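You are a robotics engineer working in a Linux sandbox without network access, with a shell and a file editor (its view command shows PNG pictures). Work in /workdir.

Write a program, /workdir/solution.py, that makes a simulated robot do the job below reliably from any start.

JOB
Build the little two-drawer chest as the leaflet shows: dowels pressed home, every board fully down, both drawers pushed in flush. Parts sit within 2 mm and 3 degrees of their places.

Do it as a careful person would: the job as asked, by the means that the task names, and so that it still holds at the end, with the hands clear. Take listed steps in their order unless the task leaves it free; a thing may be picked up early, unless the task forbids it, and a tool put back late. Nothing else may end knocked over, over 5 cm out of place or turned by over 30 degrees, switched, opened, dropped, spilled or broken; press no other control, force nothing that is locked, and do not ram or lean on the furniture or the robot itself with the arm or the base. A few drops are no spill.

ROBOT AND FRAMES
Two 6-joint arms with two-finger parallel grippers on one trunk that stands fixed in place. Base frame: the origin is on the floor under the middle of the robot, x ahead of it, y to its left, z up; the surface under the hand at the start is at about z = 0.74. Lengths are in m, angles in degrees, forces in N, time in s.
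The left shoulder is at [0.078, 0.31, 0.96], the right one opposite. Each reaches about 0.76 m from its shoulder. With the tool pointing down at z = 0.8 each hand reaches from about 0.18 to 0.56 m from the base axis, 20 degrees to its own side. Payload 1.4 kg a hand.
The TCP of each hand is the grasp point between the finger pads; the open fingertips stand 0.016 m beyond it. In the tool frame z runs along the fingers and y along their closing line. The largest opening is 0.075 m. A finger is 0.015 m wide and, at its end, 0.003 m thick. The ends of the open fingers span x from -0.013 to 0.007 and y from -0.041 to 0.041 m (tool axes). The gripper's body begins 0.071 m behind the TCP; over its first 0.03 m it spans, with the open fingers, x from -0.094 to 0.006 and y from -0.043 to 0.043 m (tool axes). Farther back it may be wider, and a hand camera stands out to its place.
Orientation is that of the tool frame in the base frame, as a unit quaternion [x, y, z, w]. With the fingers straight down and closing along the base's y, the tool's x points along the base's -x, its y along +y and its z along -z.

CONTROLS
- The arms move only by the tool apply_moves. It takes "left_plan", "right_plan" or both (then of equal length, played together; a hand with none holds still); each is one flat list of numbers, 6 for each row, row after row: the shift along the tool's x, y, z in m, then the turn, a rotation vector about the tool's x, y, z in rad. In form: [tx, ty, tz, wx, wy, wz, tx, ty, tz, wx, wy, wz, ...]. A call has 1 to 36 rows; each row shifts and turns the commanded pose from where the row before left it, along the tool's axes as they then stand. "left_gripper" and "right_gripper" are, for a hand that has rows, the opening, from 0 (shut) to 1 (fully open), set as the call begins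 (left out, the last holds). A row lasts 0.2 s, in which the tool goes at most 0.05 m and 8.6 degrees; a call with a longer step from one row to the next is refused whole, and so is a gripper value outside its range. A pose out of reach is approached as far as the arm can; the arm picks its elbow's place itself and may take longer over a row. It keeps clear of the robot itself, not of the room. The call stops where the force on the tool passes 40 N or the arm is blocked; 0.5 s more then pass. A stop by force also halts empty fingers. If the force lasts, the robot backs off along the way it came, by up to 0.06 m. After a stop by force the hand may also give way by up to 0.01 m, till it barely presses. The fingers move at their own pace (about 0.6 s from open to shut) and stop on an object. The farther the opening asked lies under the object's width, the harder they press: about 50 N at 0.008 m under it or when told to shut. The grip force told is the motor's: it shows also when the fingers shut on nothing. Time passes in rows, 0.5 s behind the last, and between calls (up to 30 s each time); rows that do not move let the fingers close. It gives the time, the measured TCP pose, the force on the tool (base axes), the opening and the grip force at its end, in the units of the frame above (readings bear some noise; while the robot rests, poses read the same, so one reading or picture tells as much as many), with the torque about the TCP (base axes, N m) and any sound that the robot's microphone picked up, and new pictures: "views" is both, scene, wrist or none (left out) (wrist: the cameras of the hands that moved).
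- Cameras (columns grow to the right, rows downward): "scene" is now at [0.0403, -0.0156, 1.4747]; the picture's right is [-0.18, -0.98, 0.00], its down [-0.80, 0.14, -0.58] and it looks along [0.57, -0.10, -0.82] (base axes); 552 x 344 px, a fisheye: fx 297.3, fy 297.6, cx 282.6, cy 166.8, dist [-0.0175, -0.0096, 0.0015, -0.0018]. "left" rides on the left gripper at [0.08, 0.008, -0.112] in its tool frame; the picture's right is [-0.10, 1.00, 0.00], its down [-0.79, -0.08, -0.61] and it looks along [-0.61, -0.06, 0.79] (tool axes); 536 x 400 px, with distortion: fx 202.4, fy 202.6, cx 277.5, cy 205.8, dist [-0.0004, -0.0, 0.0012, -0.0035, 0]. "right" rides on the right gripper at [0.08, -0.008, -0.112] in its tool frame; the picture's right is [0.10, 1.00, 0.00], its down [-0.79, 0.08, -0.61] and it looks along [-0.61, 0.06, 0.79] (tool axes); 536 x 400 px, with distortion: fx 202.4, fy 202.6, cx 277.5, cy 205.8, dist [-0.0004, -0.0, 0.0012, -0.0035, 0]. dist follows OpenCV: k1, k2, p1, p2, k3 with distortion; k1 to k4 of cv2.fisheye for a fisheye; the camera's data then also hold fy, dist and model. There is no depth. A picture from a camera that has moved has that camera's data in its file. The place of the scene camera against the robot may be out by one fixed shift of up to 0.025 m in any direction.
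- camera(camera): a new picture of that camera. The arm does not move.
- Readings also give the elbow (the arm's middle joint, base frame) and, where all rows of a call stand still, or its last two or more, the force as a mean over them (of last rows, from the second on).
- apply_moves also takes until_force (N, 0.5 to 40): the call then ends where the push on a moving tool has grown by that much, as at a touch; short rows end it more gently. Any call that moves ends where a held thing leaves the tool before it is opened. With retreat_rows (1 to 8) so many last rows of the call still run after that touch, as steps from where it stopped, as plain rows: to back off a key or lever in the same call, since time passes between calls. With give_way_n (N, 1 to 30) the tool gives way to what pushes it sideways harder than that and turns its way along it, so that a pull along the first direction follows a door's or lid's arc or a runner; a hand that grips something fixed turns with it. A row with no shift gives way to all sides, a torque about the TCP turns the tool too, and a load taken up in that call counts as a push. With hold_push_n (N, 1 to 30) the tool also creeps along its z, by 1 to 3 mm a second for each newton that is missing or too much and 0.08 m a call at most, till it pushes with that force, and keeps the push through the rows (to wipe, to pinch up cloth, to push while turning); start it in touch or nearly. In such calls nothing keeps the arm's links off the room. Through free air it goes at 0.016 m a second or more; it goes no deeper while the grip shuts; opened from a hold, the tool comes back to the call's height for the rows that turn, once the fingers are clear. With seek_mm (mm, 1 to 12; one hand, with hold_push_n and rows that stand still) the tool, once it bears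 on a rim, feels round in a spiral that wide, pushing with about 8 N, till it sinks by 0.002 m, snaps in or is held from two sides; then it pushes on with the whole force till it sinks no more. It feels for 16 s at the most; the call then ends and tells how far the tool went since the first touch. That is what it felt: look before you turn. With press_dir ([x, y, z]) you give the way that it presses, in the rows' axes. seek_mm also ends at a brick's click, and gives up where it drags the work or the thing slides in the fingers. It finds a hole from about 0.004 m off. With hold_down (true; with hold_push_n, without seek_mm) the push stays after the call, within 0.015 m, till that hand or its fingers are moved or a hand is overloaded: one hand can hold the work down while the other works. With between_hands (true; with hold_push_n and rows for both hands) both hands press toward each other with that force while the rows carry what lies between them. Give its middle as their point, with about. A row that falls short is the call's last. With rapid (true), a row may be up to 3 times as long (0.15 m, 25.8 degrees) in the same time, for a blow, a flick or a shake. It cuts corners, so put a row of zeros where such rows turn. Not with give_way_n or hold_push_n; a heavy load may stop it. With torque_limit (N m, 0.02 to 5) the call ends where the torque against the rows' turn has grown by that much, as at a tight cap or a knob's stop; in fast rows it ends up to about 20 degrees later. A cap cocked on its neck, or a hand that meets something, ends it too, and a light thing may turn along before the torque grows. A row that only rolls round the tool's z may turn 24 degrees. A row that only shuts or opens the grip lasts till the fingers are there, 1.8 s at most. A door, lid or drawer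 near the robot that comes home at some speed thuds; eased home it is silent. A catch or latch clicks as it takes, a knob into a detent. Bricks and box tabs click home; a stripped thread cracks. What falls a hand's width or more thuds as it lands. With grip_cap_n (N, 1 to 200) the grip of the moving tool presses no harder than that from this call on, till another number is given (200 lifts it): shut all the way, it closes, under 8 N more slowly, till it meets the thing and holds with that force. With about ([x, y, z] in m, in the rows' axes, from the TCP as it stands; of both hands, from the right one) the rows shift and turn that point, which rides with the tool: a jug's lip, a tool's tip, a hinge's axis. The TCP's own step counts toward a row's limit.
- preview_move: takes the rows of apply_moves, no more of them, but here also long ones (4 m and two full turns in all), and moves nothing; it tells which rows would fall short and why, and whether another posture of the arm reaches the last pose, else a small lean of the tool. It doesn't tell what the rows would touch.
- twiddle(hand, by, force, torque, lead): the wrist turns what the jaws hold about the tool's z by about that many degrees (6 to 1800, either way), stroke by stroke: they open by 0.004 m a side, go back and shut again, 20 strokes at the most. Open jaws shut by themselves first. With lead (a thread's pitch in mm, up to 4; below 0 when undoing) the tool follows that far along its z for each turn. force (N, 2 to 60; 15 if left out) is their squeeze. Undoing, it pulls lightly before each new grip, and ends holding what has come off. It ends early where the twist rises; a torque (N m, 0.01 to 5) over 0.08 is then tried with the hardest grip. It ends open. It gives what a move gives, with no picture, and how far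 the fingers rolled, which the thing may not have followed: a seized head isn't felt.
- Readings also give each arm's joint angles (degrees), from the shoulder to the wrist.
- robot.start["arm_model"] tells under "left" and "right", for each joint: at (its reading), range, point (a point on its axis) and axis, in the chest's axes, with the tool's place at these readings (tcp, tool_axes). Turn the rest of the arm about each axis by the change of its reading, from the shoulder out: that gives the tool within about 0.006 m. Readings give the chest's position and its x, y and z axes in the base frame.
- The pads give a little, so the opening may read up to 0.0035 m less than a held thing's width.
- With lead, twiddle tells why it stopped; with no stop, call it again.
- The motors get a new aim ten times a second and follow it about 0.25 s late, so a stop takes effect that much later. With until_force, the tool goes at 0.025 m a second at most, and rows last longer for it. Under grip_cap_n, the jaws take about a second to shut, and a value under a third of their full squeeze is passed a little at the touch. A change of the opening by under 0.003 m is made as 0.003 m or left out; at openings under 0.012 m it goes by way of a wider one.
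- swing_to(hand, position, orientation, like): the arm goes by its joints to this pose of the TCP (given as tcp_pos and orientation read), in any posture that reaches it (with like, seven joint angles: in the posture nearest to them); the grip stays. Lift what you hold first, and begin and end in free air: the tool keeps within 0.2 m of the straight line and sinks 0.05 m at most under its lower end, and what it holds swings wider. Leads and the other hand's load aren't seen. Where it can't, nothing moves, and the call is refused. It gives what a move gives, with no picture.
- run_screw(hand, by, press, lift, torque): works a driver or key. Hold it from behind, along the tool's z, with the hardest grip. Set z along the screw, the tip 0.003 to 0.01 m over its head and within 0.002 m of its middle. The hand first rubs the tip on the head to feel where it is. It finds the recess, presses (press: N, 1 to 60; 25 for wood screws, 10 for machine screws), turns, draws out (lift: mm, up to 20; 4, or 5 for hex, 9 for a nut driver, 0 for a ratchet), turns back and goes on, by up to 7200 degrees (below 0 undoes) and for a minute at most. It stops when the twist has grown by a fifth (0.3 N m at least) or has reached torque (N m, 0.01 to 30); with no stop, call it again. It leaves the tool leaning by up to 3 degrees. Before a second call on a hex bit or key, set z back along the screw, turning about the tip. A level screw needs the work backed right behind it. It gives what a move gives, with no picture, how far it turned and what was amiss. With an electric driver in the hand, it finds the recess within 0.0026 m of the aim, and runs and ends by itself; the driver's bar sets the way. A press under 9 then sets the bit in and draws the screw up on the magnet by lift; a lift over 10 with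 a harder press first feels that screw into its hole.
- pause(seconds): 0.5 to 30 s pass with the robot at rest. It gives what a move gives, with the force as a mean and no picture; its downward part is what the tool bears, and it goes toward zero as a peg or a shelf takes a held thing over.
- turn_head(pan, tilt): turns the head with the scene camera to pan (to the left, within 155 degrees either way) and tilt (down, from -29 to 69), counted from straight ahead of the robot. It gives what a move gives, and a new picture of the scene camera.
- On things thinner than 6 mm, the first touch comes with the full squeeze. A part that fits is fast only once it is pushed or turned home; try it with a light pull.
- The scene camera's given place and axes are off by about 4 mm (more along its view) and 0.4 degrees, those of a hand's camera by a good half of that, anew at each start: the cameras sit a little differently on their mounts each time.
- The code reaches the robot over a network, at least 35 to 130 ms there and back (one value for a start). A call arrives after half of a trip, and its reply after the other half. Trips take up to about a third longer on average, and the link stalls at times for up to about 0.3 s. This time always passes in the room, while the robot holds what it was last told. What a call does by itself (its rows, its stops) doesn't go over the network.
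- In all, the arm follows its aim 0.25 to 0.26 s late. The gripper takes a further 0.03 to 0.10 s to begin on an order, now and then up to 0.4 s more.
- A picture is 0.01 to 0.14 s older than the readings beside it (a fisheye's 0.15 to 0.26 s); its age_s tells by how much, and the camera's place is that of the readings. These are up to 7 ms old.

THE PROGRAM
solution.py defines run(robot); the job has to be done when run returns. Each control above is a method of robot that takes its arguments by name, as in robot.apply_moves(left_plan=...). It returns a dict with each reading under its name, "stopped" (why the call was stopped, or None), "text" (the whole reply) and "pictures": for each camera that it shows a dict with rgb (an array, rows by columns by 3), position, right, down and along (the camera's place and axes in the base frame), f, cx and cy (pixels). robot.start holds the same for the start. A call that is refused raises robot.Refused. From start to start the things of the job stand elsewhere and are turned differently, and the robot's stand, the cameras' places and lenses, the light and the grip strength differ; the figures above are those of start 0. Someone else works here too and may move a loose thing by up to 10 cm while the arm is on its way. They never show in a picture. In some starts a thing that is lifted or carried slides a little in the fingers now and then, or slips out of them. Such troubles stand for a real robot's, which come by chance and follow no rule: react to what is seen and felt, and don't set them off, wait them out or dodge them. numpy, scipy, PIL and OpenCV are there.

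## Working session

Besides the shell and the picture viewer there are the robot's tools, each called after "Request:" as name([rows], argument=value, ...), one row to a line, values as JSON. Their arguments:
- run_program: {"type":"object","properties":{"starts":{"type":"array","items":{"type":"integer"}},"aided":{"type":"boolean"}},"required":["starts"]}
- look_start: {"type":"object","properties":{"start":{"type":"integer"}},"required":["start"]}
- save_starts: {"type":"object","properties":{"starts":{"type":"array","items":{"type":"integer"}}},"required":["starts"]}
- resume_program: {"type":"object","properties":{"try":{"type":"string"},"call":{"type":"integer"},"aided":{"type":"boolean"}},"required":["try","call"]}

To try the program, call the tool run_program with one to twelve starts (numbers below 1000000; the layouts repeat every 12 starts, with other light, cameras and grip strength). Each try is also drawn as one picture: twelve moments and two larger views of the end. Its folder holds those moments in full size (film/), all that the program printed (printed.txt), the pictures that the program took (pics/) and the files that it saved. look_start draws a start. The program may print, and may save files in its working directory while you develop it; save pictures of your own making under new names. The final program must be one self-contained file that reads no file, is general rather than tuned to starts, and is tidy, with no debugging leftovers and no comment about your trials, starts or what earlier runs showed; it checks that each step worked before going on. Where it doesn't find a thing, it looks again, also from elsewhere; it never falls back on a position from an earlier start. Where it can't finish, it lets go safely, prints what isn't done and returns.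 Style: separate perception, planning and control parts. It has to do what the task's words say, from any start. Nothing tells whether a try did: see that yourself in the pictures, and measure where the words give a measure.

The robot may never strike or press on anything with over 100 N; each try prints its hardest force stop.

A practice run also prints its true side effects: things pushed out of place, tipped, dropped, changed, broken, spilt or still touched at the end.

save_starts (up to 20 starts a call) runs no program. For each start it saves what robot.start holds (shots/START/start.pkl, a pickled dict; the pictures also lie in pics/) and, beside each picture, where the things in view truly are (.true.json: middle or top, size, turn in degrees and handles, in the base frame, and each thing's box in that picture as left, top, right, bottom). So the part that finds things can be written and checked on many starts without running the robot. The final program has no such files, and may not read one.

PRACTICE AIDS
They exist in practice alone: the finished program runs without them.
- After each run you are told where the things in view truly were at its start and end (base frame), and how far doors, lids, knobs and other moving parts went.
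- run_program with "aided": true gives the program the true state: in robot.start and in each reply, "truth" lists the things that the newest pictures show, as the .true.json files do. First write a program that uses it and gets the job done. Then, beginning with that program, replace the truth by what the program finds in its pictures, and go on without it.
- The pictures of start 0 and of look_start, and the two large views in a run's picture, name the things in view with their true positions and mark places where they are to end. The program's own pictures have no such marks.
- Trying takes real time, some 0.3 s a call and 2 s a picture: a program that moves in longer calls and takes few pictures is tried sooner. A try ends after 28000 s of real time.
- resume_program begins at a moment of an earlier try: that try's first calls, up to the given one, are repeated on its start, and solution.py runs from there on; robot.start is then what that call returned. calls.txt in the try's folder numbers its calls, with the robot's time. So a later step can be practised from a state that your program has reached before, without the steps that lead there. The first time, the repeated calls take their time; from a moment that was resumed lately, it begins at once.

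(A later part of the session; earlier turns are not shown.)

```bash
cd /workdir; cat src/f_search.py src/g_grips.py
```

```text
def log_colours(picture):
    """Log colours of a picture, with its white taken as zero."""
    rgb = cv2.GaussianBlur(picture.rgb, (0, 0), 0.7)
    light = rgb.mean(axis=2)
    bright = (light > np.percentile(light, 85)) & (rgb.max(axis=2) < 250)
    white = np.median(rgb[bright], axis=0) if bright.sum() > 200 else np.full(3, 240.0)
    return np.log((rgb + 6) / (white + 6)).astype(np.float32)


def find_board(picture, level):
    """The board's rough pose in the base frame, from its blue in a scene picture; or None."""
    r, g, b = cv2.split(log_colours(picture))
    blue = ((b - r > 0.22) & (b - g > 0.04) & (g - r > 0.04) & (b > -2.2)).astype(np.float32)
    white = ((r > -0.3) & (b > -0.3)).astype(np.float32)
    x, y = np.meshgrid(np.arange(-0.2, 0.21, 0.012), np.arange(-0.378, 0.39, 0.012))
    x, y = x.ravel(), y.ravel()
    inside = (np.abs(x) < 0.18) & (np.abs(y) < 0.35)
    slab = (np.abs(y) < 0.12) & ((np.abs(x - 0.085) < 0.055) | (np.abs(x + 0.1) < 0.055))
    points = np.c_[x, y, np.where(slab, np.where(x > 0, 0.017, 0.04), 0.0)]
    wants_blue = np.where(inside, np.where(slab, -1.0, 1.0), -1.5)

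    def score(places):
        turns = np.array([rot_z(a) for a in places[:, 2]])
        world = np.einsum('nij,pj->npi', turns, points) + np.c_[places[:, :2], np.full(len(places), level)][:, None]
        pixels = picture.project(world)[0]
        return picture.sample(pixels, blue) @ wants_blue + 0.5 * picture.sample(pixels, white) @ slab

    places = np.array(list(itertools.product(np.arange(0.3, 0.72, 0.03), np.arange(-0.3, 0.41, 0.03), [-0.15, 0, 0.15])))
    best = places[score(places).argmax()]
    for size in (0.012, 0.006, 0.003):
        steps = np.arange(-2, 3) * size
        places = best + np.array(list(itertools.product(steps, steps, 4 * steps)))
        scores = score(places)
        best = places[scores.argmax()]
    return pose([best[0], best[1], level], rot_z(best[2])) if scores.max() > 0.12 * inside.sum() else None


def ramp(values, low, high):
    return np.clip((values - low) / (high - low), 0, 1)


@functools.lru_cache(4)
def likeness(picture):
    """How much each pixel looks like wood (first layer) and like a drawer's pink front (second)."""
    r, g, b = cv2.split(log_colours(picture))
    lit = ramp(r, -2.7, -2.2)
    wood = ramp(r - b, 0.15, 0.36) * ramp(g - b, 0.07, 0.2) * lit
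    pink = ramp(r - g, 0.09, 0.18) * ramp((r - g) - 1.6 * (g - b), -0.03, 0.06) * ramp(g - b, -0.36, -0.24) * lit
    return np.dstack([wood, pink])


def sight(picture, points):
    """How well a picture shows each point: 0 if hidden or outside, 1 if near and in the open."""
    if picture.free is None:
        grid = np.stack(np.meshgrid(*(np.arange(0, n, 3) for n in picture.size)), axis=-1)
        depth = picture.solids.cast(picture.pose[:3, 3], picture.rays(grid))[0]
        picture.free = cv2.erode(np.minimum(depth, 9).astype(np.float32), np.ones((2, 2)))
    pixels, depth = picture.project(points)
    cells = np.clip(np.nan_to_num(pixels / 3 + 1), 0, np.array(picture.free.shape[::-1]) - 1).astype(int)
    seen = picture.inside(pixels, 6) & (depth > 0.04) & (picture.free[cells[..., 1], cells[..., 0]] > depth - 0.002)
    return pixels, seen * np.minimum(1, picture.focal[0] * 0.0009 / np.maximum(depth, 0.01)) ** 2


def plan_view(pictures, points):
    """The likeness at a grid of points, averaged over the pictures that see them, and its weight."""
    total, weight = np.zeros(points.shape[:-1] + (2,), np.float32), np.zeros(points.shape[:-1], np.float32)
    for picture in pictures:
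        pixels, seen = sight(picture, points)
        total += picture.sample(pixels, likeness(picture)) * seen[..., None]
        weight += seen
    return total / (weight[..., None] + 1e-3), weight


def stencil(boxes, angle, cell, radius):
    """A mask of rectangles (x0, x1, y0, y1 in millimetres), turned about the middle of the mask."""
    steps = np.arange(-radius, radius + 1) * cell / MM
    x, y = np.meshgrid(steps, steps, indexing='ij')
    u, v = x * np.cos(angle) + y * np.sin(angle), y * np.cos(angle) - x * np.sin(angle)
    soft = cell / MM / 2
    return np.max([ramp(np.minimum(np.minimum(u - x0, x1 - u), np.minimum(v - y0, y1 - v)), -soft, soft)
                   for x0, x1, y0, y1 in boxes], axis=0).astype(np.float32)


def cover(values, known, mask, usual):
    """Mean of the known values under a mask, at each place; the usual value stands for the rest."""
    share = cv2.filter2D((known * (values - usual)).astype(np.float32), -1, mask / mask.sum())
    return usual + share


def peaks(scores, least, apart, count):
    """Places (turn, row, column) of the best scores, each some cells apart from the better ones."""
    best, found = scores.max(axis=0), []
    while len(found) < count and best.max() > least:
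        i, j = np.unravel_index(best.argmax(), best.shape)
        found.append((scores[:, i, j].argmax(), i, j))
        best[max(i - apart, 0):i + apart + 1, max(j - apart, 0):j + apart + 1] = -np.inf
    return found


def field(cell, area):
    """A grid of points over an area (x0, x1, y0, y1) of the board's plane."""
    x, y = np.meshgrid(np.arange(*area[:2], cell), np.arange(*area[2:], cell), indexing='ij')
    return np.stack([x, y, 0 * x], axis=-1)


def resting_places(parts, cell, area):
    """A grid of points where the middle of a lying dowel could be, and which of them are open to one."""
    points = field(cell, area)
    height, closed = np.full(points.shape[:-1], -1.0), np.zeros(points.shape[:-1], bool)
    for part in parts:
        local = apply(inverse(part.pose), points + [0, 0, part.pose[2, 3]])[..., :2]
        for lo, hi, colour in part.boxes + [box for box in part.bulk if box[2] == OTHER]:
            over = np.all((local >= lo[:2]) & (local <= hi[:2]), axis=-1)
            height = np.where(over, np.maximum(height, part.pose[2, 3] + hi[2]), height)
            closed |= over & (part.name == 'drawer')
    points[..., 2] = np.maximum(height, TABLE * MM) + 0.0045
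    return points, (height > -0.5) & (height < 0.045) & ~closed


def drawer_evidence(picture, area):
    """Rays of a picture that reach the board's level in the area, and what their pixels look like."""
    pixels = np.stack(np.meshgrid(*(np.arange(0, n, 2) for n in picture.size)), axis=-1).reshape(-1, 2)
    points = picture.on_level(pixels, 0.002)
    near = np.all((points[:, :2] > np.array(area[0::2]) - [0, 0.1]) & (points[:, :2] < np.array(area[1::2]) + 0.1), axis=1)
    pixels = pixels[near & (sight(picture, points)[1] > 0)]
    return picture.pose[:3, 3], picture.rays(pixels), likeness(picture)[pixels[:, 1], pixels[:, 0]]


def drawer_match(evidence, places):
    """How well a drawer at each place (x, y, turn) explains the wood and pink pixels."""
    eye, rays, like = evidence
    c, s = np.cos(places[:, 2:]), np.sin(places[:, 2:])
    dx, dy = eye[0] - places[:, :1], eye[1] - places[:, 1:2]
    start = [c * dx + s * dy + 0.06, c * dy - s * dx, eye[2]]
    slope = [1 / (v + 1e-9) for v in (c * rays[:, 0] + s * rays[:, 1], c * rays[:, 1] - s * rays[:, 0], rays[:, 2])]

    def meet(*box):
        ends = [[(box[2 * i + j] * MM - start[i]) * slope[i] for j in (0, 1)] for i in range(3)]
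        enter = [np.minimum(*pair) for pair in ends]
        first = np.maximum(np.maximum(enter[0], enter[1]), enter[2])
        last = np.minimum(np.minimum(np.maximum(*ends[0]), np.maximum(*ends[1])), np.maximum(*ends[2]))
        return np.where(first < last, first, np.inf), first > enter[2]

    front, (body, through_wall) = meet(0, 8, -55, 55, 0, 73)[0], meet(8, 119, -50, 50, 0, 63)
    pink = np.isfinite(front) & ~(through_wall & (body < front))
    wood = np.isfinite(body) & ~pink
    return pink @ (2 * like[:, 1] + 0.2 * like[:, 0] - 0.6) + wood @ (like[:, 0] + 0.2 * like[:, 1] - 0.45)


def spot_drawer(picture, area):
    """The pose at which a drawer best explains what the known things do not; or None."""
    eye, rays, like = drawer_evidence(picture, area)
    spots = (eye + rays * (0.04 - eye[2]) / rays[:, 2:])[:, :2]
    middles = field(0.014, area).reshape(-1, 3)[:, :2]
    filled = np.array([like[np.abs(spots - middle).max(axis=1) < 0.04].sum() for middle in middles])
    middles = middles[np.argsort(-filled)[:80]]
    near = np.abs(spots[:, None] - middles).max(axis=2).min(axis=1) < 0.11
    places = np.array([[x, y, a] for x, y in middles for a in np.arange(0, 360, 15) * DEG])
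    for size in (0.006, 0.004, 0.002, 0):
        scores = np.concatenate([drawer_match((eye, rays[near], like[near]), batch)
                                 for batch in np.array_split(places, len(places) // 60 + 1)])
        best = places[np.argsort(-scores)[:8]]
        places = np.repeat(best, 25, axis=0) + np.random.default_rng(0).normal(size=(200, 3)) * [size, size, 14 * size]
        places = np.vstack([best, places])
    return pose([*best[0, :2], 0], rot_z(best[0, 2])) @ pose([-0.06, 0, 0]) if scores.max() > 60 else None


def spot_dowels(pictures, parts, area):
    """Poses at which a dowel may stand in the holder or lie on one of the parts or on the table."""
    found = []
    for x, y in HOLDER_HOLES:
        shaft = np.array([[[x, y, z] for z in (19, 22, 25, 28, 30)]]) * MM
        like, weight = plan_view(pictures, shaft)
        if weight.min() > 0.1 and like[..., 0].mean() > 0.5:
            found.append(pose((x * MM, y * MM, 0.018)))
    cell, angles = 0.0015, np.arange(0, 180, 12) * DEG
    points, open_ = resting_places(parts, cell, area)
    like, weight = plan_view(pictures, points)
    known = (weight > 0.05) & open_
    ring = [(-13, 13, 8, 11), (-13, 13, -11, -8), (19, 23, -5, 5), (-23, -19, -5, 5)]
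    scores = np.array([cover(like[..., 0], known, stencil([(-13, 13, -2.5, 2.5)], angle, cell, 16), 0.2)
                       - 0.7 * cover(like[..., 0], known, stencil(ring, angle, cell, 16), 0.1) for angle in angles])
    return found + [pose(points[i, j], rot_z(angles[k]) @ rot_y(np.pi / 2)) for k, i, j in peaks(scores, 0.36, 4, 16)]


def stands_out(picture, dowel):
    """Whether a picture shows wood within the outline of a dowel, and something else all round it."""
    pixels, depth = picture.project(apply(dowel.pose, dowel.rounds[0][0]))
    shape = np.zeros(picture.rgb.shape[:2], np.uint8)
    cv2.fillConvexPoly(shape, cv2.convexHull(np.round(16 * pixels).astype(np.int32)), 1, shift=4)
    away = cv2.distanceTransform(1 - shape, cv2.DIST_L2, 3) * depth.mean() / picture.focal[0]
    wood, shares = likeness(picture)[..., 0], []
    for area, inner in ((shape > 0, True), ((away > 0.002) & (away < 0.0045), False)):
        rows, columns = np.nonzero(area)
        if len(rows) < 12:
            return False
        hit, box, _ = picture.solids.cast(picture.pose[:3, 3], picture.rays(np.c_[columns, rows]))
        telling = hit > depth.mean() - 0.004 if inner else ~np.isin(picture.solids.colour[box], (WOOD, PINK))
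        if telling.mean() < 0.4:
            return False
        shares.append(wood[rows, columns][telling].mean())
    return shares[0] > 0.5 and shares[1] < 0.22


def confirm(picture, part, others):
    """Fits a newly spotted part to one picture, and tells if its outline is there."""
    place, cov = picture.pose, picture.cov
    picture.cov = spread(0.1, 0.1, 0.1, 0.03, 0.03, 0.03)
    seen = refine([picture], [part], [part], others + picture.blockers)
    picture.pose, picture.cov = place, cov
    return bool(seen) and picture.counts[part][1] >= 8


def track_down(picture, part, others):
    """The pose, some way round its last one, at which a picture shows most of a part's outline; or None."""
    best = 10, None
    for x, y in itertools.product(np.arange(-0.1, 0.11, 0.025), repeat=2):
        twin = part.at(shifted(part.pose, (x, y, 0)))
        twin.doubt(spread(10, 10, 3, 0.5, 0.5, 10))
        if confirm(picture, twin, others):
            looked, found = picture.counts[twin]
            best = max(best, (2 * found - looked, twin.pose), key=lambda option: option[0])
    return best[1]


def spot_fingers(picture, width, at):
    """How far the open fingers stand from their expected pose in the camera's frame; or None."""
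    view = copy.copy(picture)
    view.pose, view.cov = np.eye(4), spread(0.01, 0.01, 0.01, 0.001, 0.001, 0.001)
    tips = make_fingertips(width, at)
    tips.cov = spread(2.5, 2, 2.5, 0.2, 0.2, 0.2)
    body = Part('body', HAND_BOXES[:1], at=at, edges=False)
    return step_between(at, tips.pose) if refine([view], [tips], [tips], [body]) else None


# ======================================================================================
# Planning: ways to hold the parts
# ======================================================================================

TIP_CORNERS = np.array([[FINGER_FRONT, 0, 16], [FINGER[0, 1], 0, 16]]) * MM
TIP_MIDDLE = TIP_CORNERS.mean(axis=0)
FLIP = pose(R=rot_x(np.pi))
DOWEL_END = np.array([0, 0, 0.015])
PAD_DEPTH = 0.0033
NUDGE = 0.025
# For each tilt of the hand, the middle and the half length of the pad's stretch that meets a lying dowel.
PAD_CHORD = np.array([(-28, -8, 8), (-15, -2.9, 8.6), (0, -1.7, 7.6), (15, 0.4, 6.3), (30, 3.8, 3.8), (45, 6, 3.3)])


class Grips:
    """Tool poses in some part's frame, with their merits, the hand's opening and the width to be held."""

    def __init__(self, opening, options, width=0.0):
        self.opening, self.options, self.width = opening, options, width
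        self.tools = np.reshape([tool for tool, _ in options], (-1, 4, 4))
        self.merits = np.array([merit for _, merit in options])

    def __add__(self, more):
        return Grips(self.opening, self.options + more.options, self.width)

    def only(self, wanted):
        return Grips(self.opening, list(itertools.compress(self.options, wanted)), self.width)


def tips_at(point, R, x, opening=0.0):
    """The tool pose with this x of the fingertips over a point and their lowest corner level with it."""
    over = R @ [x, 0, TIP]
    lowest = (TIP_CORNERS @ R[2]).min() - abs(R[2, 1]) * (opening / 2 + FINGER[0, 2] * MM)
    return pose(point - np.r_[over[:2], lowest], R)


def axial_grip(lean, overlap):
    """Pose in the tool frame of a dowel that is held by so much of its length, with its z pointing out."""
    R = rot_y(lean)
    pad = TIP_MIDDLE - [0.002, 0, 0.007]
    return pose(pad + R[:, 2] * (((TIP_CORNERS - pad) @ R[:, 2]).max() + DOWEL_END[2] - overlap), R)


def spun(T, count=24):
    """A pose turned about its own z by equal steps."""
    return np.array([T @ pose(R=rot_z(a)) for a in np.linspace(0, 2 * np.pi, count, endpoint=False)])


def stands(dowel):
    return abs(dowel.pose[2, 2]) > 0.8


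def standing_grips(point, overlap, leans):
    """Ways to hold a dowel by its upper end while it stands with its middle at a point; the first lean is the best."""
    return Grips(0.02, [(tool, -abs(lean - leans[0]) / 5) for lean in leans
                        for tool in spun(pose(point) @ FLIP) @ inverse(axial_grip(lean * DEG, overlap))])


def free_end_grips(place):
    """Ways to take a lying dowel that leave one of its ends free."""
    middle, axis = place[:3, 3], place[:3, 2]
    turns = [(way, tilt, tool_axes(np.arctan2(way[1], way[0]), tilt * DEG)) for way in (axis, -axis) for tilt in (0, 8, 16)]
    return Grips(0.018, [(tips_at(middle + 0.0045 * way - [0, 0, PAD_DEPTH], R, FINGER_FRONT * MM), -abs(tilt - 5) / 20)
                         for way, tilt, R in turns])


def plumb(tool, grip, foot):
    """The tool pose near a given one at which the held dowel stands upright with its foot at a point."""
    axis = tool[:3, :3] @ grip[:3, 2]
    turn = np.cross(axis, [0, 0, -1])
    R = rot_about(turn / np.sinc(np.arccos(np.clip(-axis[2], -1, 1)) / np.pi)) @ tool[:3, :3]
    return pose(foot - R @ apply(grip, DOWEL_END), R)


def clamped(grip, lengthwise):
    """A dowel's pose in the tool frame once the shut fingers have drawn it in line, with z toward its free end."""
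    axis = np.array([0.0, 1, 0]) if lengthwise else unit(grip[:3, 2] * [1, 0, 1])
    middle = grip[:3, 3] * [1, 0, 1]
    axis = axis if axis @ (middle - TIP_MIDDLE + [0.002, 0, 0.004]) >= 0 else -axis
    across = np.array([1.0, 0, 0]) if lengthwise else np.array([axis[2], 0, -axis[0]])
    return pose(middle, np.c_[across, np.cross(axis, across), axis])


def squeeze_grip(dowel, settings):
    """Any closing of the fingers on a lying dowel: its tool pose, opening, tolerance and merit.

    The settings are the azimuth, tilt and lean of the hand, the dowel's offsets along and across
    the pads, and the spare opening.
    """
    azimuth, tilt, lean, along, across, spare = settings
    R = rot_z(azimuth) @ rot_x(lean) @ tool_axes(0, tilt)
    axis = np.abs(dowel.pose[:3, 2] @ rot_z(azimuth))
    skew = np.arctan2(axis[1], axis[0])
    opening = 0.008 * axis[0] + 0.029 * axis[1] + spare
    middle, half = (np.interp(tilt / DEG, PAD_CHORD[:, 0], PAD_CHORD[:, i]) * MM for i in (1, 2))
    point = dowel.pose[:3, 3] + rot_z(azimuth) @ [along, across, -PAD_DEPTH]
    tolerance = min(spare / 2 - abs(across) + 0.001, half - abs(along) + 0.001 + 0.008 * axis[0] ** 2)
    shallow = abs(np.sin(lean)) * (opening / 2 + 0.003 + 0.015 * axis[1])
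    merit = -np.interp(skew / DEG, [0, 25, 50, 70, 90], [0, 0.4, 2, 1.5, 0.2]) - abs(tilt) - (shallow / 0.0014) ** 2
    return tips_at(point, R, middle, opening), opening, tolerance, merit - abs(along) / 0.012


def nudge_stroke(dowel, azimuth, tilt, roll):
    """The pose from which the shut fingers' straight edge pushes a lying dowel, and the way it pushes."""
    R = tool_axes(azimuth, tilt, roll)
    way = unit(R[:, 0] * [1, 1, 0])
    start = dowel.pose[:3, 3] - way * (0.01 + 0.012 * abs(dowel.pose[:3, 2] @ way))
    behind = 0.005 * np.sin(tilt) * R[:, 2] * [1, 1, 0]
    return tips_at(start + behind - [0, 0, 0.003], R, FINGER_FRONT * MM), way


def wall_grips(start, end, depth, width, best=0.5, tilts=(-24, -12, 0, 12, 20, 28, 36)):
    """Ways to take a wall from above, between two points of its upper edge; all lengths in millimetres."""
    start, end = np.array(start) * MM, np.array(end) * MM
    length = np.linalg.norm(end - start)
    options = []
    for way in (end - start, start - end):
        for tilt in tilts:
            R = tool_axes(np.arctan2(way[1], way[0]), tilt * DEG)
            for share in np.linspace(0, 1, 2 * int(length / 0.025) + 1):
                point = start + share * (end - start) - [0, 0, depth * MM]
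                options.append((pose(point - R @ TIP_MIDDLE, R), -abs(tilt - 8) / 20 - abs(share - best) * length / 0.04))
    return Grips((width + 11) * MM, options, width * MM)


def touches(point, way, tilts=(0, 10, 20, 30)):
    """Ways to put the tips of the shut fingers to a point, for pushing along a direction."""
    turns = [tool_axes(azimuth * DEG, tilt * DEG, roll * DEG)
             for azimuth in range(-90, 91, 15) for tilt in tilts for roll in (-90, -45, 0, 45, 90)]
    return Grips(0.0, [(pose(point - R @ TIP_MIDDLE - way * np.abs(R[:, 0] @ way) * 0.006, R), 8 * (R[:, 2] @ way - 1)) for R in turns])


def front_touches(point):
    """Ways to lay the broad end of the shut fingers across a point of the chest's front."""
    turns = [(tool_axes(0, tilt * DEG, roll * DEG), tilt) for tilt in (22, 28, 34, 40, 46) for roll in (-90, 90)]
    edges = [TIP_MIDDLE + [0, np.sign(R[0, 1]) * FINGER[0, 2] * MM, 0] for R, _ in turns]
    return Grips(0.0, [(pose(point - R @ edge, R), -abs(tilt - 30) / 20) for (R, tilt), edge in zip(turns, edges)])


UPRIGHT_GRIPS = wall_grips((-31, 0, 75), (19, 0, 75), 20, 15)
BACK_GRIPS = wall_grips((-100, 0, 73), (100, 0, 73), 18, 3, tilts=(-12, 0, 12, 20, 28, 34, 40))
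TOP_GRIPS = wall_grips((61.5, -60, 40), (61.5, 60, 40), 20, 12)
FRONT_GRIPS = wall_grips((4, -25, 73), (4, 25, 73), 18, 8)
DRAWER_GRIPS = (FRONT_GRIPS + wall_grips((116.2, -25, 63), (116.2, 25, 63), 18, 5)
                + wall_grips((35, -52.6, 63), (85, -52.6, 63), 18, 5) + wall_grips((35, 52.6, 63), (85, 52.6, 63), 18, 5))
KNOB_GRIPS = wall_grips((-18, 0, 47), (-17, 0, 47), 11, 17, tilts=(28, 36, 44, 52))
# What each hand can take hold of to slide the work board: the dowel holder, and the pairs of clips.
HANDLES = {'right': [wall_grips((-105, HOLDER_Y, 11.3), (105, HOLDER_Y, 11.3), 8, 30, tilts=(0, 10, 20, 30))],
           'left': [wall_grips((side * x, y, 16), (side * x + 1, y, 16), 7, 2 * half + 12, tilts=(0, 6, 12, 16, 20, 24))
                    for y, x, half in RACKS for side in (-1, 1)]}
```

```bash
cd /workdir; cat src/h_planner.py
```

```text
# ======================================================================================
# Planning: room to move, routes, grasps, meetings of the hands, and views
# ======================================================================================

class Space:
    """Tells how far a hand, with what it carries, stays from some obstacles."""

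    BOXES = make_hand('', 0, None).boxes
    HAND = np.vstack([surface(lo, hi, min(0.005 + 0.2 * (TIP - hi[2]), 0.017)) for lo, hi, _ in BOXES])
    OPENS = np.vstack([np.tile([0, np.sign(lo[1] + hi[1]) / 2, 0], (len(surface(lo, hi, min(0.005 + 0.2 * (TIP - hi[2]), 0.017))), 1))
                       for lo, hi, _ in BOXES])

    def __init__(self, obstacles, load=None):
        self.solids = Solids(obstacles)
        self.points, self.opens = self.HAND, self.OPENS
        self.margin = 0.03 * (TIP - self.HAND[:, 2])
        if load:
            carried = apply(load.grip, load.shell())
            self.points, self.opens = np.vstack([self.points, carried]), np.vstack([self.opens, 0 * carried])
            self.margin = np.r_[self.margin, np.zeros(len(carried))]

    def cloud(self, tools, opening):
        return apply(tools, self.points + np.asarray(opening)[..., None, None] * self.opens)

    def clearance(self, tools, opening, far=0.035):
        return (self.solids.distance(self.cloud(tools, opening), far) - self.margin).min(axis=-1)

    def leeway(self, tools, opening):
        """How far off sideways a hand may be when it comes down to these poses."""
        lower = np.zeros(self.margin.shape + (3,))
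        lower[:, 2] = self.margin
        return np.min([(self.solids.distance(self.cloud(raised(tools, up), opening) - lower, 0.01, 8) - self.margin / 2).min(axis=-1)
                       for up in (0, 0.025)], axis=0)


def safety(leeway):
    """A score for the room to be off: 0 if ample, less if tight, falling fast once there is none."""
    return np.interp(leeway / MM, [-100, -2, 0, 1, 2, 3, 4], [-300, -16, -8, -4.5, -2, -0.6, 0])


def comfort(q):
    """A score for joint angles: 0 well inside their limits, less near them or at full stretch, minus infinity beyond."""
    room, stretch = joint_room(q), np.maximum(55 - q[..., 2] / DEG, 0)
    return np.where(room > 0, 3 * np.sqrt(np.clip(room / (12 * DEG), 0, 1)) - 3 - 0.03 * stretch, -np.inf)


class Choice:
    """A chosen way to hold something; the tool's pose is in the frame of the grips it came from."""

    def __init__(self, score=-np.inf, hand=None, tool=None, opening=0.0, width=0.0):
        self.score, self.hand, self.tool, self.opening, self.width = score, hand, tool, opening, width

    def __bool__(self):
        return bool(self.score > -14)


def best_of(choices):
    return max(choices, key=lambda choice: choice.score, default=Choice())


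def other(hand):
    return HANDS[1 - HANDS.index(hand)]


class Planner:
    def __init__(self, world, cal, arms, lenses):
        self.world, self.cal, self.arms, self.lenses = world, cal, arms, lenses
        self.random = np.random.default_rng(0)

    def tool(self, hand):
        return self.cal.tool(hand, self.arms[hand].q, self.arms[hand].sense)

    def hand(self, hand):
        return make_hand(hand, self.arms[hand].width, self.tool(hand))

    def things(self, ignore=()):
        """All that stands on the table."""
        return [part for part in [self.world.room, *self.world.parts()] if not part.hand and part not in ignore]

    def space(self, hand):
        """The room that a hand has now, with its load, among the things and the other hand."""
        beside = [part for part in (self.hand(other(hand)), self.world.load(other(hand))) if part]
        return Space(self.things() + beside, self.world.load(hand))

    def near(self, hand, tool):
        """Whether the other hand is near a pose of this one, or near its way there."""
        way = np.linspace(self.tool(hand)[:3, 3], tool[:3, 3], 6)
        return np.linalg.norm((way - self.tool(other(hand))[:3, 3])[:, :2], axis=1).min() < 0.3

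    def apart(self, hand, joints):
        """The least room between the arms while one of them goes through some joint angles."""
        beside = skeleton(self.arms[other(hand)].q, other(hand))
        return min(elbow_room(skeleton(q, hand), beside) for q in joints)

    def withdrawal(self, hand):
        """A pose a few centimetres off to which a hand gets clear of everything by the freest way."""
        tool = self.tool(hand)
        ways = unit([UP + back * -tool[:3, 2] + aside * tool[:3, 0] + 1e-3 for back in (0, 1, 4) for aside in (0, -1, 1, -3, 3)])
        tools = np.array([[shifted(tool, length * way) for way in ways] for length in (0.006, 0.018, 0.035)])
        clear = self.space(hand).clearance(tools, self.arms[hand].width, 0.02).sum(axis=0)
        return tools[-1, np.argmax(clear + 0.01 * ways[:, 2] + np.minimum(joint_room(self.cal.joints(hand, tools[-1])), 0))]

    def ease(self, hand, tools, rise=0.03):
        """The comfort of the joints at some tool poses and above them."""
        return np.minimum(comfort(self.cal.joints(hand, tools)), comfort(self.cal.joints(hand, raised(tools, rise))) + 1)

    def lifted(self, hand, q, height):
        """Joint angles that put the tool higher, drawn in and tilted as far as that takes."""
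        tool = self.cal.tool(hand, q)
        outward = self.cal.board()[:3, :3].T @ [np.cos(q[0]), np.sin(q[0]), 0]
        options = [pose(tool[:3, 3] + height * ([0, 0, 1] - inward * outward),
                        rot_about(tilt * DEG * np.cross(outward, [0, 0, 1])) @ tool[:3, :3])
                   for tilt in (0, 8, 16, 26, 38) for inward in (0, 0.4, 1)]
        joints = self.cal.joints(hand, np.array(options))
        return joints[np.argmax(joint_room(joints) > min(0, joint_room(q)))]

    def route(self, hand, goal, opening):
        """Joint angles along a free way to the goal, and the clearance at each."""
        start, space = self.arms[hand].q, self.space(hand)
        ends = space.clearance(self.cal.tool(hand, np.array([start, goal])), opening).min() - 0.001
        apart = min(self.apart(hand, [start, goal]) - 0.002, 0)
        ups = [[[self.lifted(hand, q, h) for h in (0.025, 0.05, 0.09, 0.13)[:n]] for n in range(5)] for q in (start, goal)]
        ways = [[start, *a, *b[::-1], goal] for a in ups[0] for b in ups[1]]
        for _ in range(30):
            a, b = (up[self.random.integers(1, 5)] for up in ups)
            via = (a[-1] + b[-1]) / 2 + self.random.normal([0, -10, -5, 0, 0, 0], [12, 12, 15, 20, 15, 20]) * DEG
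            ways.append([start, *a, np.clip(via, JOINT_LOW, JOINT_HIGH), *b[::-1], goal])
        levers = np.array([0.4, 0.4, 0.35, 0.25, 0.18, 0.12])
        lengths = [np.linalg.norm(np.diff(way, axis=0) * levers, axis=1) for way in ways]
        best, lowest = None, np.inf
        for i in np.argsort([length.sum() for length in lengths]):
            if lengths[i].sum() < lowest and np.all(np.isfinite(ways[i])):
                path = np.vstack([start] + [np.linspace(a, b, int(length / 0.015) + 2)[1:]
                                            for a, b, length in zip(ways[i], ways[i][1:], lengths[i])])
                clear = space.clearance(self.cal.tool(hand, path), opening)
                cost = lengths[i].sum() * (1 + 25 * np.mean(np.square(np.maximum(1 - clear / 0.025, 0))))
                cost += 1000 * max(min(ends, 0.004) - clear.min(), 0)
                if clear.min() > min(ends, 0.001) and cost < lowest and self.apart(hand, path[::2]) > apart:
                    best, lowest = (path, clear), cost
        if best is None:
            raise Trouble(f'the {hand} hand finds no free way')
        return best

    def choose(self, hand, grips, places, ignore=()):
        """The best of the grips for a part that is to be taken or left at each of some places."""
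        tools = np.array(places)[:, None] @ grips.tools
        scores = grips.merits + self.ease(hand, tools).sum(axis=0)
        space, best = Space(self.things(ignore)), Choice()
        order = np.argsort(-scores)
        for batch in np.array_split(order, len(order) // 12 + 1):
            if len(batch) and scores[batch[0]] > max(best.score, -14):
                rated = scores[batch] + safety(space.leeway(tools[:, batch], grips.opening).min(axis=0))
                best = best_of([best, Choice(rated.max(), hand, grips.tools[batch[rated.argmax()]], grips.opening, grips.width)])
        return best

    def either(self, grips, places, ignore=()):
        return best_of([self.choose(hand, grips, places, ignore) for hand in HANDS])

    def vacant(self, part, places):
        """Those of some places where a part would stand free."""
        around, shell = Solids(self.things([part])), part.shell()
        return (place for place in places if around.distance(apply(raised(place, 0.003), shell), 0.01, 4).min() > 0.005)

    def landing_level(self, part):
        """The level on which a part comes to rest if it falls from where it is."""
        around, upright = Solids(self.things([part])), pose([*part.pose[:2, 3], 0], rot_z(heading(part.pose)))
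        levels = np.arange(part.pose[2, 3], TABLE * MM, -MM)
        gaps = around.distance(apply(upright, part.shell()) + levels[:, None, None] * UP, 0.01).min(axis=1)
        return levels[np.argmax(gaps < 0)] if np.any(gaps < 0) else TABLE * MM

    def handle(self, hand, moved):
        """The best hold on the work board for a hand that is to go along with it."""
        room, choices = Space([self.world.room]), []
        for grips in map(copy.copy, HANDLES[hand]):
            ends = moved @ grips.tools
            grips.merits = grips.merits / 3 + self.ease(hand, ends) + safety(room.clearance(raised(ends, 0.03), grips.opening) - 0.02)
            choices.append(self.choose(hand, grips, [np.eye(4)]))
        return best_of(choices)

    def relay(self, giver, part, grips, goals):
        """Two grips, back to back, for a long wall: one to take it up, and one for the other hand to take it through its goals."""
        along, pairs = grips.tools[:, 0, 3], [(Choice(), Choice())]
        outward = grips.tools[:, 0, 0] * along > 0
        for least in (0.04, 0.06, 0.08, 0.095):
            first = self.choose(giver, grips.only(outward & (along < -least)), [part.pose], [part])
            if first:
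                apart = Space([make_hand(giver, grips.opening, first.tool)]).clearance(grips.tools, grips.opening) > 0.015
                pairs.append((first, self.choose(other(giver), grips.only(outward & (along > 0) & apart), goals, [part])))
        return max(pairs, key=lambda pair: pair[0].score / 3 + pair[1].score)

    def rendezvous(self, part, choice):
        """Where a held part is best offered to the other hand, upright."""
        draws = self.random.uniform([-0.15, -0.25, 0.04, -np.pi], [0.15, 0.25, 0.16, np.pi], (4000, 4))
        places = np.array([pose(draw[:3], rot_z(draw[3])) for draw in draws])
        giving, taking = places @ inverse(part.grip), places @ choice.tool
        rooms = [joint_room(self.cal.joints(hand, tools))
                 for hand, tools in ((part.hand, giving), (choice.hand, taking), (choice.hand, raised(taking, 0.05)))]
        giver, taker = Space(self.things(), part), Space(self.things())
        for i in np.argsort(-np.min(rooms, axis=0))[:300]:
            if min(room[i] for room in rooms) > 0 and min(giver.clearance(giving[i], 0.01), taker.clearance(taking[i], 0.02)) > 0.02:
                return places[i]
        raise Trouble(f'the hands find no place to pass the {part.name}')

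    def transfer(self, part, last_grips, goals, grips, stages):
        """The grip that takes a part through its goals or, if none does well, to a stage where it is taken anew."""
        direct = self.either(last_grips, [part.pose, *goals], [part])
        if direct.score > -2.5 or not stages:
            return direct, None

        def rough(ways, places):
            return max((ways.merits + self.ease(hand, np.array(places)[:, None] @ ways.tools).sum(axis=0)).max() for hand in HANDS)

        best = direct.score, direct, None
        for stage in sorted(self.vacant(part, stages), key=lambda stage: -rough(grips, [part.pose, stage]) - rough(last_grips, [stage, *goals]))[:6]:
            first = self.either(grips, [part.pose, stage], [part])
            score = first.score / 3 + self.either(last_grips, [stage, *goals], [part]).score - 1.5
            best = max(best, (score, first, stage), key=lambda option: option[0])
        return best[1:]

    def search(self, hand, make, low, high, ignore):
        """The best of a family of grips, by a random search that narrows round the good ones."""
        space = Space(self.things(ignore))
        settings, kept = self.random.uniform(low, high, (500, len(low))), []
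        for width in (0.1, 0.06, 0.04, 0.02, 0):
            tools, openings, tolerances, merits = (np.array(column) for column in zip(*map(make, settings)))
            scores = merits + self.ease(hand, tools)
            hopeful = np.argsort(-scores - safety(tolerances))[:70 if kept else 160]
            hopeful = hopeful[np.isfinite(scores[hopeful])]
            if len(hopeful):
                leeways = np.minimum(space.leeway(tools[hopeful], openings[hopeful]), tolerances[hopeful])
                kept += zip(scores[hopeful] + safety(leeways), hopeful, settings[hopeful], tools[hopeful], openings[hopeful])
            kept = sorted(kept, key=lambda entry: -entry[0])[:round(4 + 80 * width)]
            if not kept:
                return Choice()
            parents = np.array([entry[2] for entry in kept])[self.random.integers(len(kept), size=100)]
            reach = width * np.r_[2, np.subtract(high, low)[1:]]
            settings = np.clip(parents + self.random.normal(size=parents.shape) * reach, low, high)
        return Choice(kept[0][0], hand, *kept[0][3:])

    def squeeze(self, hand, dowel, ignore=()):
        """The best way for a hand to take a lying dowel at all."""
        return self.search(hand, lambda settings: squeeze_grip(dowel, settings), [-3.5, -28 * DEG, -10 * DEG, -0.008, -0.003, 0.004],
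                           [3.5, 50 * DEG, 10 * DEG, 0.008, 0.003, 0.011], [dowel, *ignore])

    def nudge(self, hand, dowel):
        """The best push to bring a lying dowel nearer to an arm and clear of other things."""
        shoulders = apply(inverse(self.cal.board()), np.array(list(SHOULDER.values())))
        beside = Solids(self.things([dowel])[1:])

        def remoteness(point):
            reach = np.linalg.norm((point - shoulders)[:, :2], axis=1).min()
            return max(reach - 0.58, 0) - beside.distance(point + [0, 0, 0.004], 0.03, 20)

        here = remoteness(dowel.pose[:3, 3])

        def stroke(settings):
            azimuth, tilt, side = settings
            tool, way = nudge_stroke(dowel, azimuth, tilt, np.sign(side) * 75 * DEG + side * 25 * DEG)
            gain = here - remoteness(dowel.pose[:3, 3] + NUDGE * way)
            merit = np.interp(gain / NUDGE, [-1, 0.1, 0.3, 1], [-30, -12, -6, 0])
            return tool, 0.0, 0.004, merit - 8 * abs(tool[2, 0]) - 0.25 * max(tilt / DEG - 54, 0)

        return self.search(hand, stroke, [-3.5, 0, -1], [3.5, 60 * DEG, 1], [dowel])

    def meeting(self, dowel, leans, overlap):
        """Poses of giver and taker for passing a held dowel, and the taker's lean; the overlap shrinks if it must."""
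        giver, taker = dowel.hand, other(dowel.hand)
        hands, space = Space([make_hand(giver, 0.016, np.eye(4))]), Space(self.things())
        for overlap in np.arange(overlap, 0.008, -0.001):
            offsets = np.vstack([spun(dowel.grip @ FLIP) @ inverse(axial_grip(lean, overlap)) for lean in leans])
            gaps = (hands.solids.distance(hands.cloud(offsets, 0.018)) - 5 * hands.margin).min(axis=1)
            if np.sum(gaps > 0.0015) >= 4:
                break
        side = 1 if giver == 'left' else -1
        low, high = np.array([[0.32, -0.15, 0.86, -110, -10, -110], [0.5, 0.15, 1.06, 10, 100, 110]])
        draws = self.random.uniform(low, high, (3000, 6))
        for width in (0.08, 0.03, 0):
            tools = inverse(self.cal.board()) @ np.array([
                pose(d[:3], tool_axes(side * d[3] * DEG, d[4] * DEG, d[5] * DEG)) for d in draws])[:, None]
            takers = tools @ offsets
            scores = np.where(gaps > 0, 400 * np.minimum(gaps, 0.003), -np.inf) - 8 * tools[..., 2, 3]
            scores += comfort(self.cal.joints(taker, shifted(takers, 0.05 * (tools @ dowel.grip)[..., :3, 2])))
            for hand, T in ((giver, tools), (taker, takers)):
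                q, camera = self.cal.joints(hand, T), T @ inverse(self.cal.fingers[hand])
                scores += comfort(q) - np.nan_to_num(np.abs(q[..., 4]) + 0.3 * np.abs(q[..., 5]))
                scores += np.minimum(-camera[..., 2, 2], 0.4)
                scores += 60 * np.minimum(np.minimum(camera[..., 2, 3], apply(T, -TOOL)[..., 2] - 0.03) - 0.13, 0)
            parents = draws[np.argsort(-scores.max(axis=1))[:30]]
            draws = np.clip(np.repeat(parents, 25, axis=0) + self.random.normal(size=(750, 6)) * width * (high - low), low, high)
        for flat in np.argsort(-scores, axis=None)[:2000:5]:
            i, j = np.unravel_index(flat, scores.shape)
            if np.isfinite(scores[i, j]) and space.clearance(np.array([tools[i, 0], takers[i, j]]), 0.02, 0.06).min() > 0.025:
                return tools[i, 0], takers[i, j], leans[j * len(leans) // len(offsets)]
        return None

    def viewpoints(self, hand, points, weights, obstacles):
        """Free tool poses whose camera frames some weighted points, and the points' worth from there; the best come first."""
        count, base = 700, self.cal.board()
        aims = points[self.random.choice(len(points), count, p=weights / weights.sum())]
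        draws = self.random.uniform([-70, -10, -100, 0.12], [70, 55, 100, 0.27], (count, 4))
        seat = inverse(self.cal.fingers[hand])
        tools = []
        for aim, (swing, tilt, roll, distance) in zip(aims, draws):
            outward = aim - apply(inverse(base), SHOULDER[hand])
            R = tool_axes(np.arctan2(outward[1], outward[0]) + swing * DEG, tilt * DEG, roll * DEG)
            ray = unit([*self.random.uniform([-0.8, -0.6], [0.8, 0.6]), 1])
            tools.append(pose(aim - R @ apply(seat, distance * ray), R))
        tools = np.array(tools)
        joints = self.cal.joints(hand, tools)
        tools, joints = (values[joint_room(joints) > 3 * DEG] for values in (tools, joints))
        local = apply(inverse(tools @ seat), points)
        framed = np.all(np.abs(local[..., :2]) < [1.15, 0.85] * local[..., 2:], axis=-1)
        worth = framed * weights * np.minimum(1, 0.18 / np.maximum(np.linalg.norm(local, axis=-1), 0.01)) ** 2
        worth *= np.exp(-0.15 * np.linalg.norm(joints - self.arms[hand].q, axis=1))[:, None]
        space = Space(obstacles, self.world.load(hand))
        for i in np.argsort(-worth.sum(axis=1)):
            if space.clearance(tools[i], self.arms[hand].width) > 0.02:
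                yield tools[i], worth[i]

    def view(self, hand, points, weights):
        """The tool pose whose camera shows most of some weighted points, and how much that is."""
        best = None, 0
        for tool, worth in itertools.islice(self.viewpoints(hand, points, weights, self.things()), 40):
            if worth.sum() <= best[1]:
                break
            eye = (tool @ inverse(self.cal.fingers[hand]))[:3, 3]
            solids = Solids(self.things()[1:] + [make_hand(hand, self.arms[hand].width, tool)])
            gain = worth[solids.cast(eye, points - eye)[0] > 0.98].sum()
            if gain > best[1]:
                best = tool, gain
        return best

    def vantage(self, hand, part, way=()):
        """The tool pose whose camera best tells how a part stands to the chest, and the doubt that is left.

        It keeps clear of the hand that holds the part, on their way through some places.
        """
        busy = [make_hand(part.hand, 0.03, place @ inverse(part.grip)) for place in (part.pose, *way)] if part.hand else []
        own, chest = (apply(thing.pose, thing.shell(0.04)) for thing in (part, self.world.chest))
        points = np.vstack([own, chest[np.argsort(Solids([part]).distance(chest, 0.2))[:len(own)]]])
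        lens, best = copy.copy(self.lenses[hand]), (None, np.inf)
        options = self.viewpoints(hand, points, np.ones(len(points)), self.things() + busy + list(map(part.at, (part.pose, *way))))
        options = (tool for tool, _ in options if not part.hand or self.apart(hand, [self.cal.joints(hand, tool)]) > 0.03)
        for tool in itertools.islice(options, 50):
            lens.pose = tool @ inverse(self.cal.fingers[hand])
            blockers = self.things([part, self.world.chest]) + busy[:1] + [make_hand(hand, self.arms[hand].width, tool)]
            best = min(best, (tool, foresee(lens, part, self.world.chest, blockers)), key=lambda option: option[1])
        return best
```

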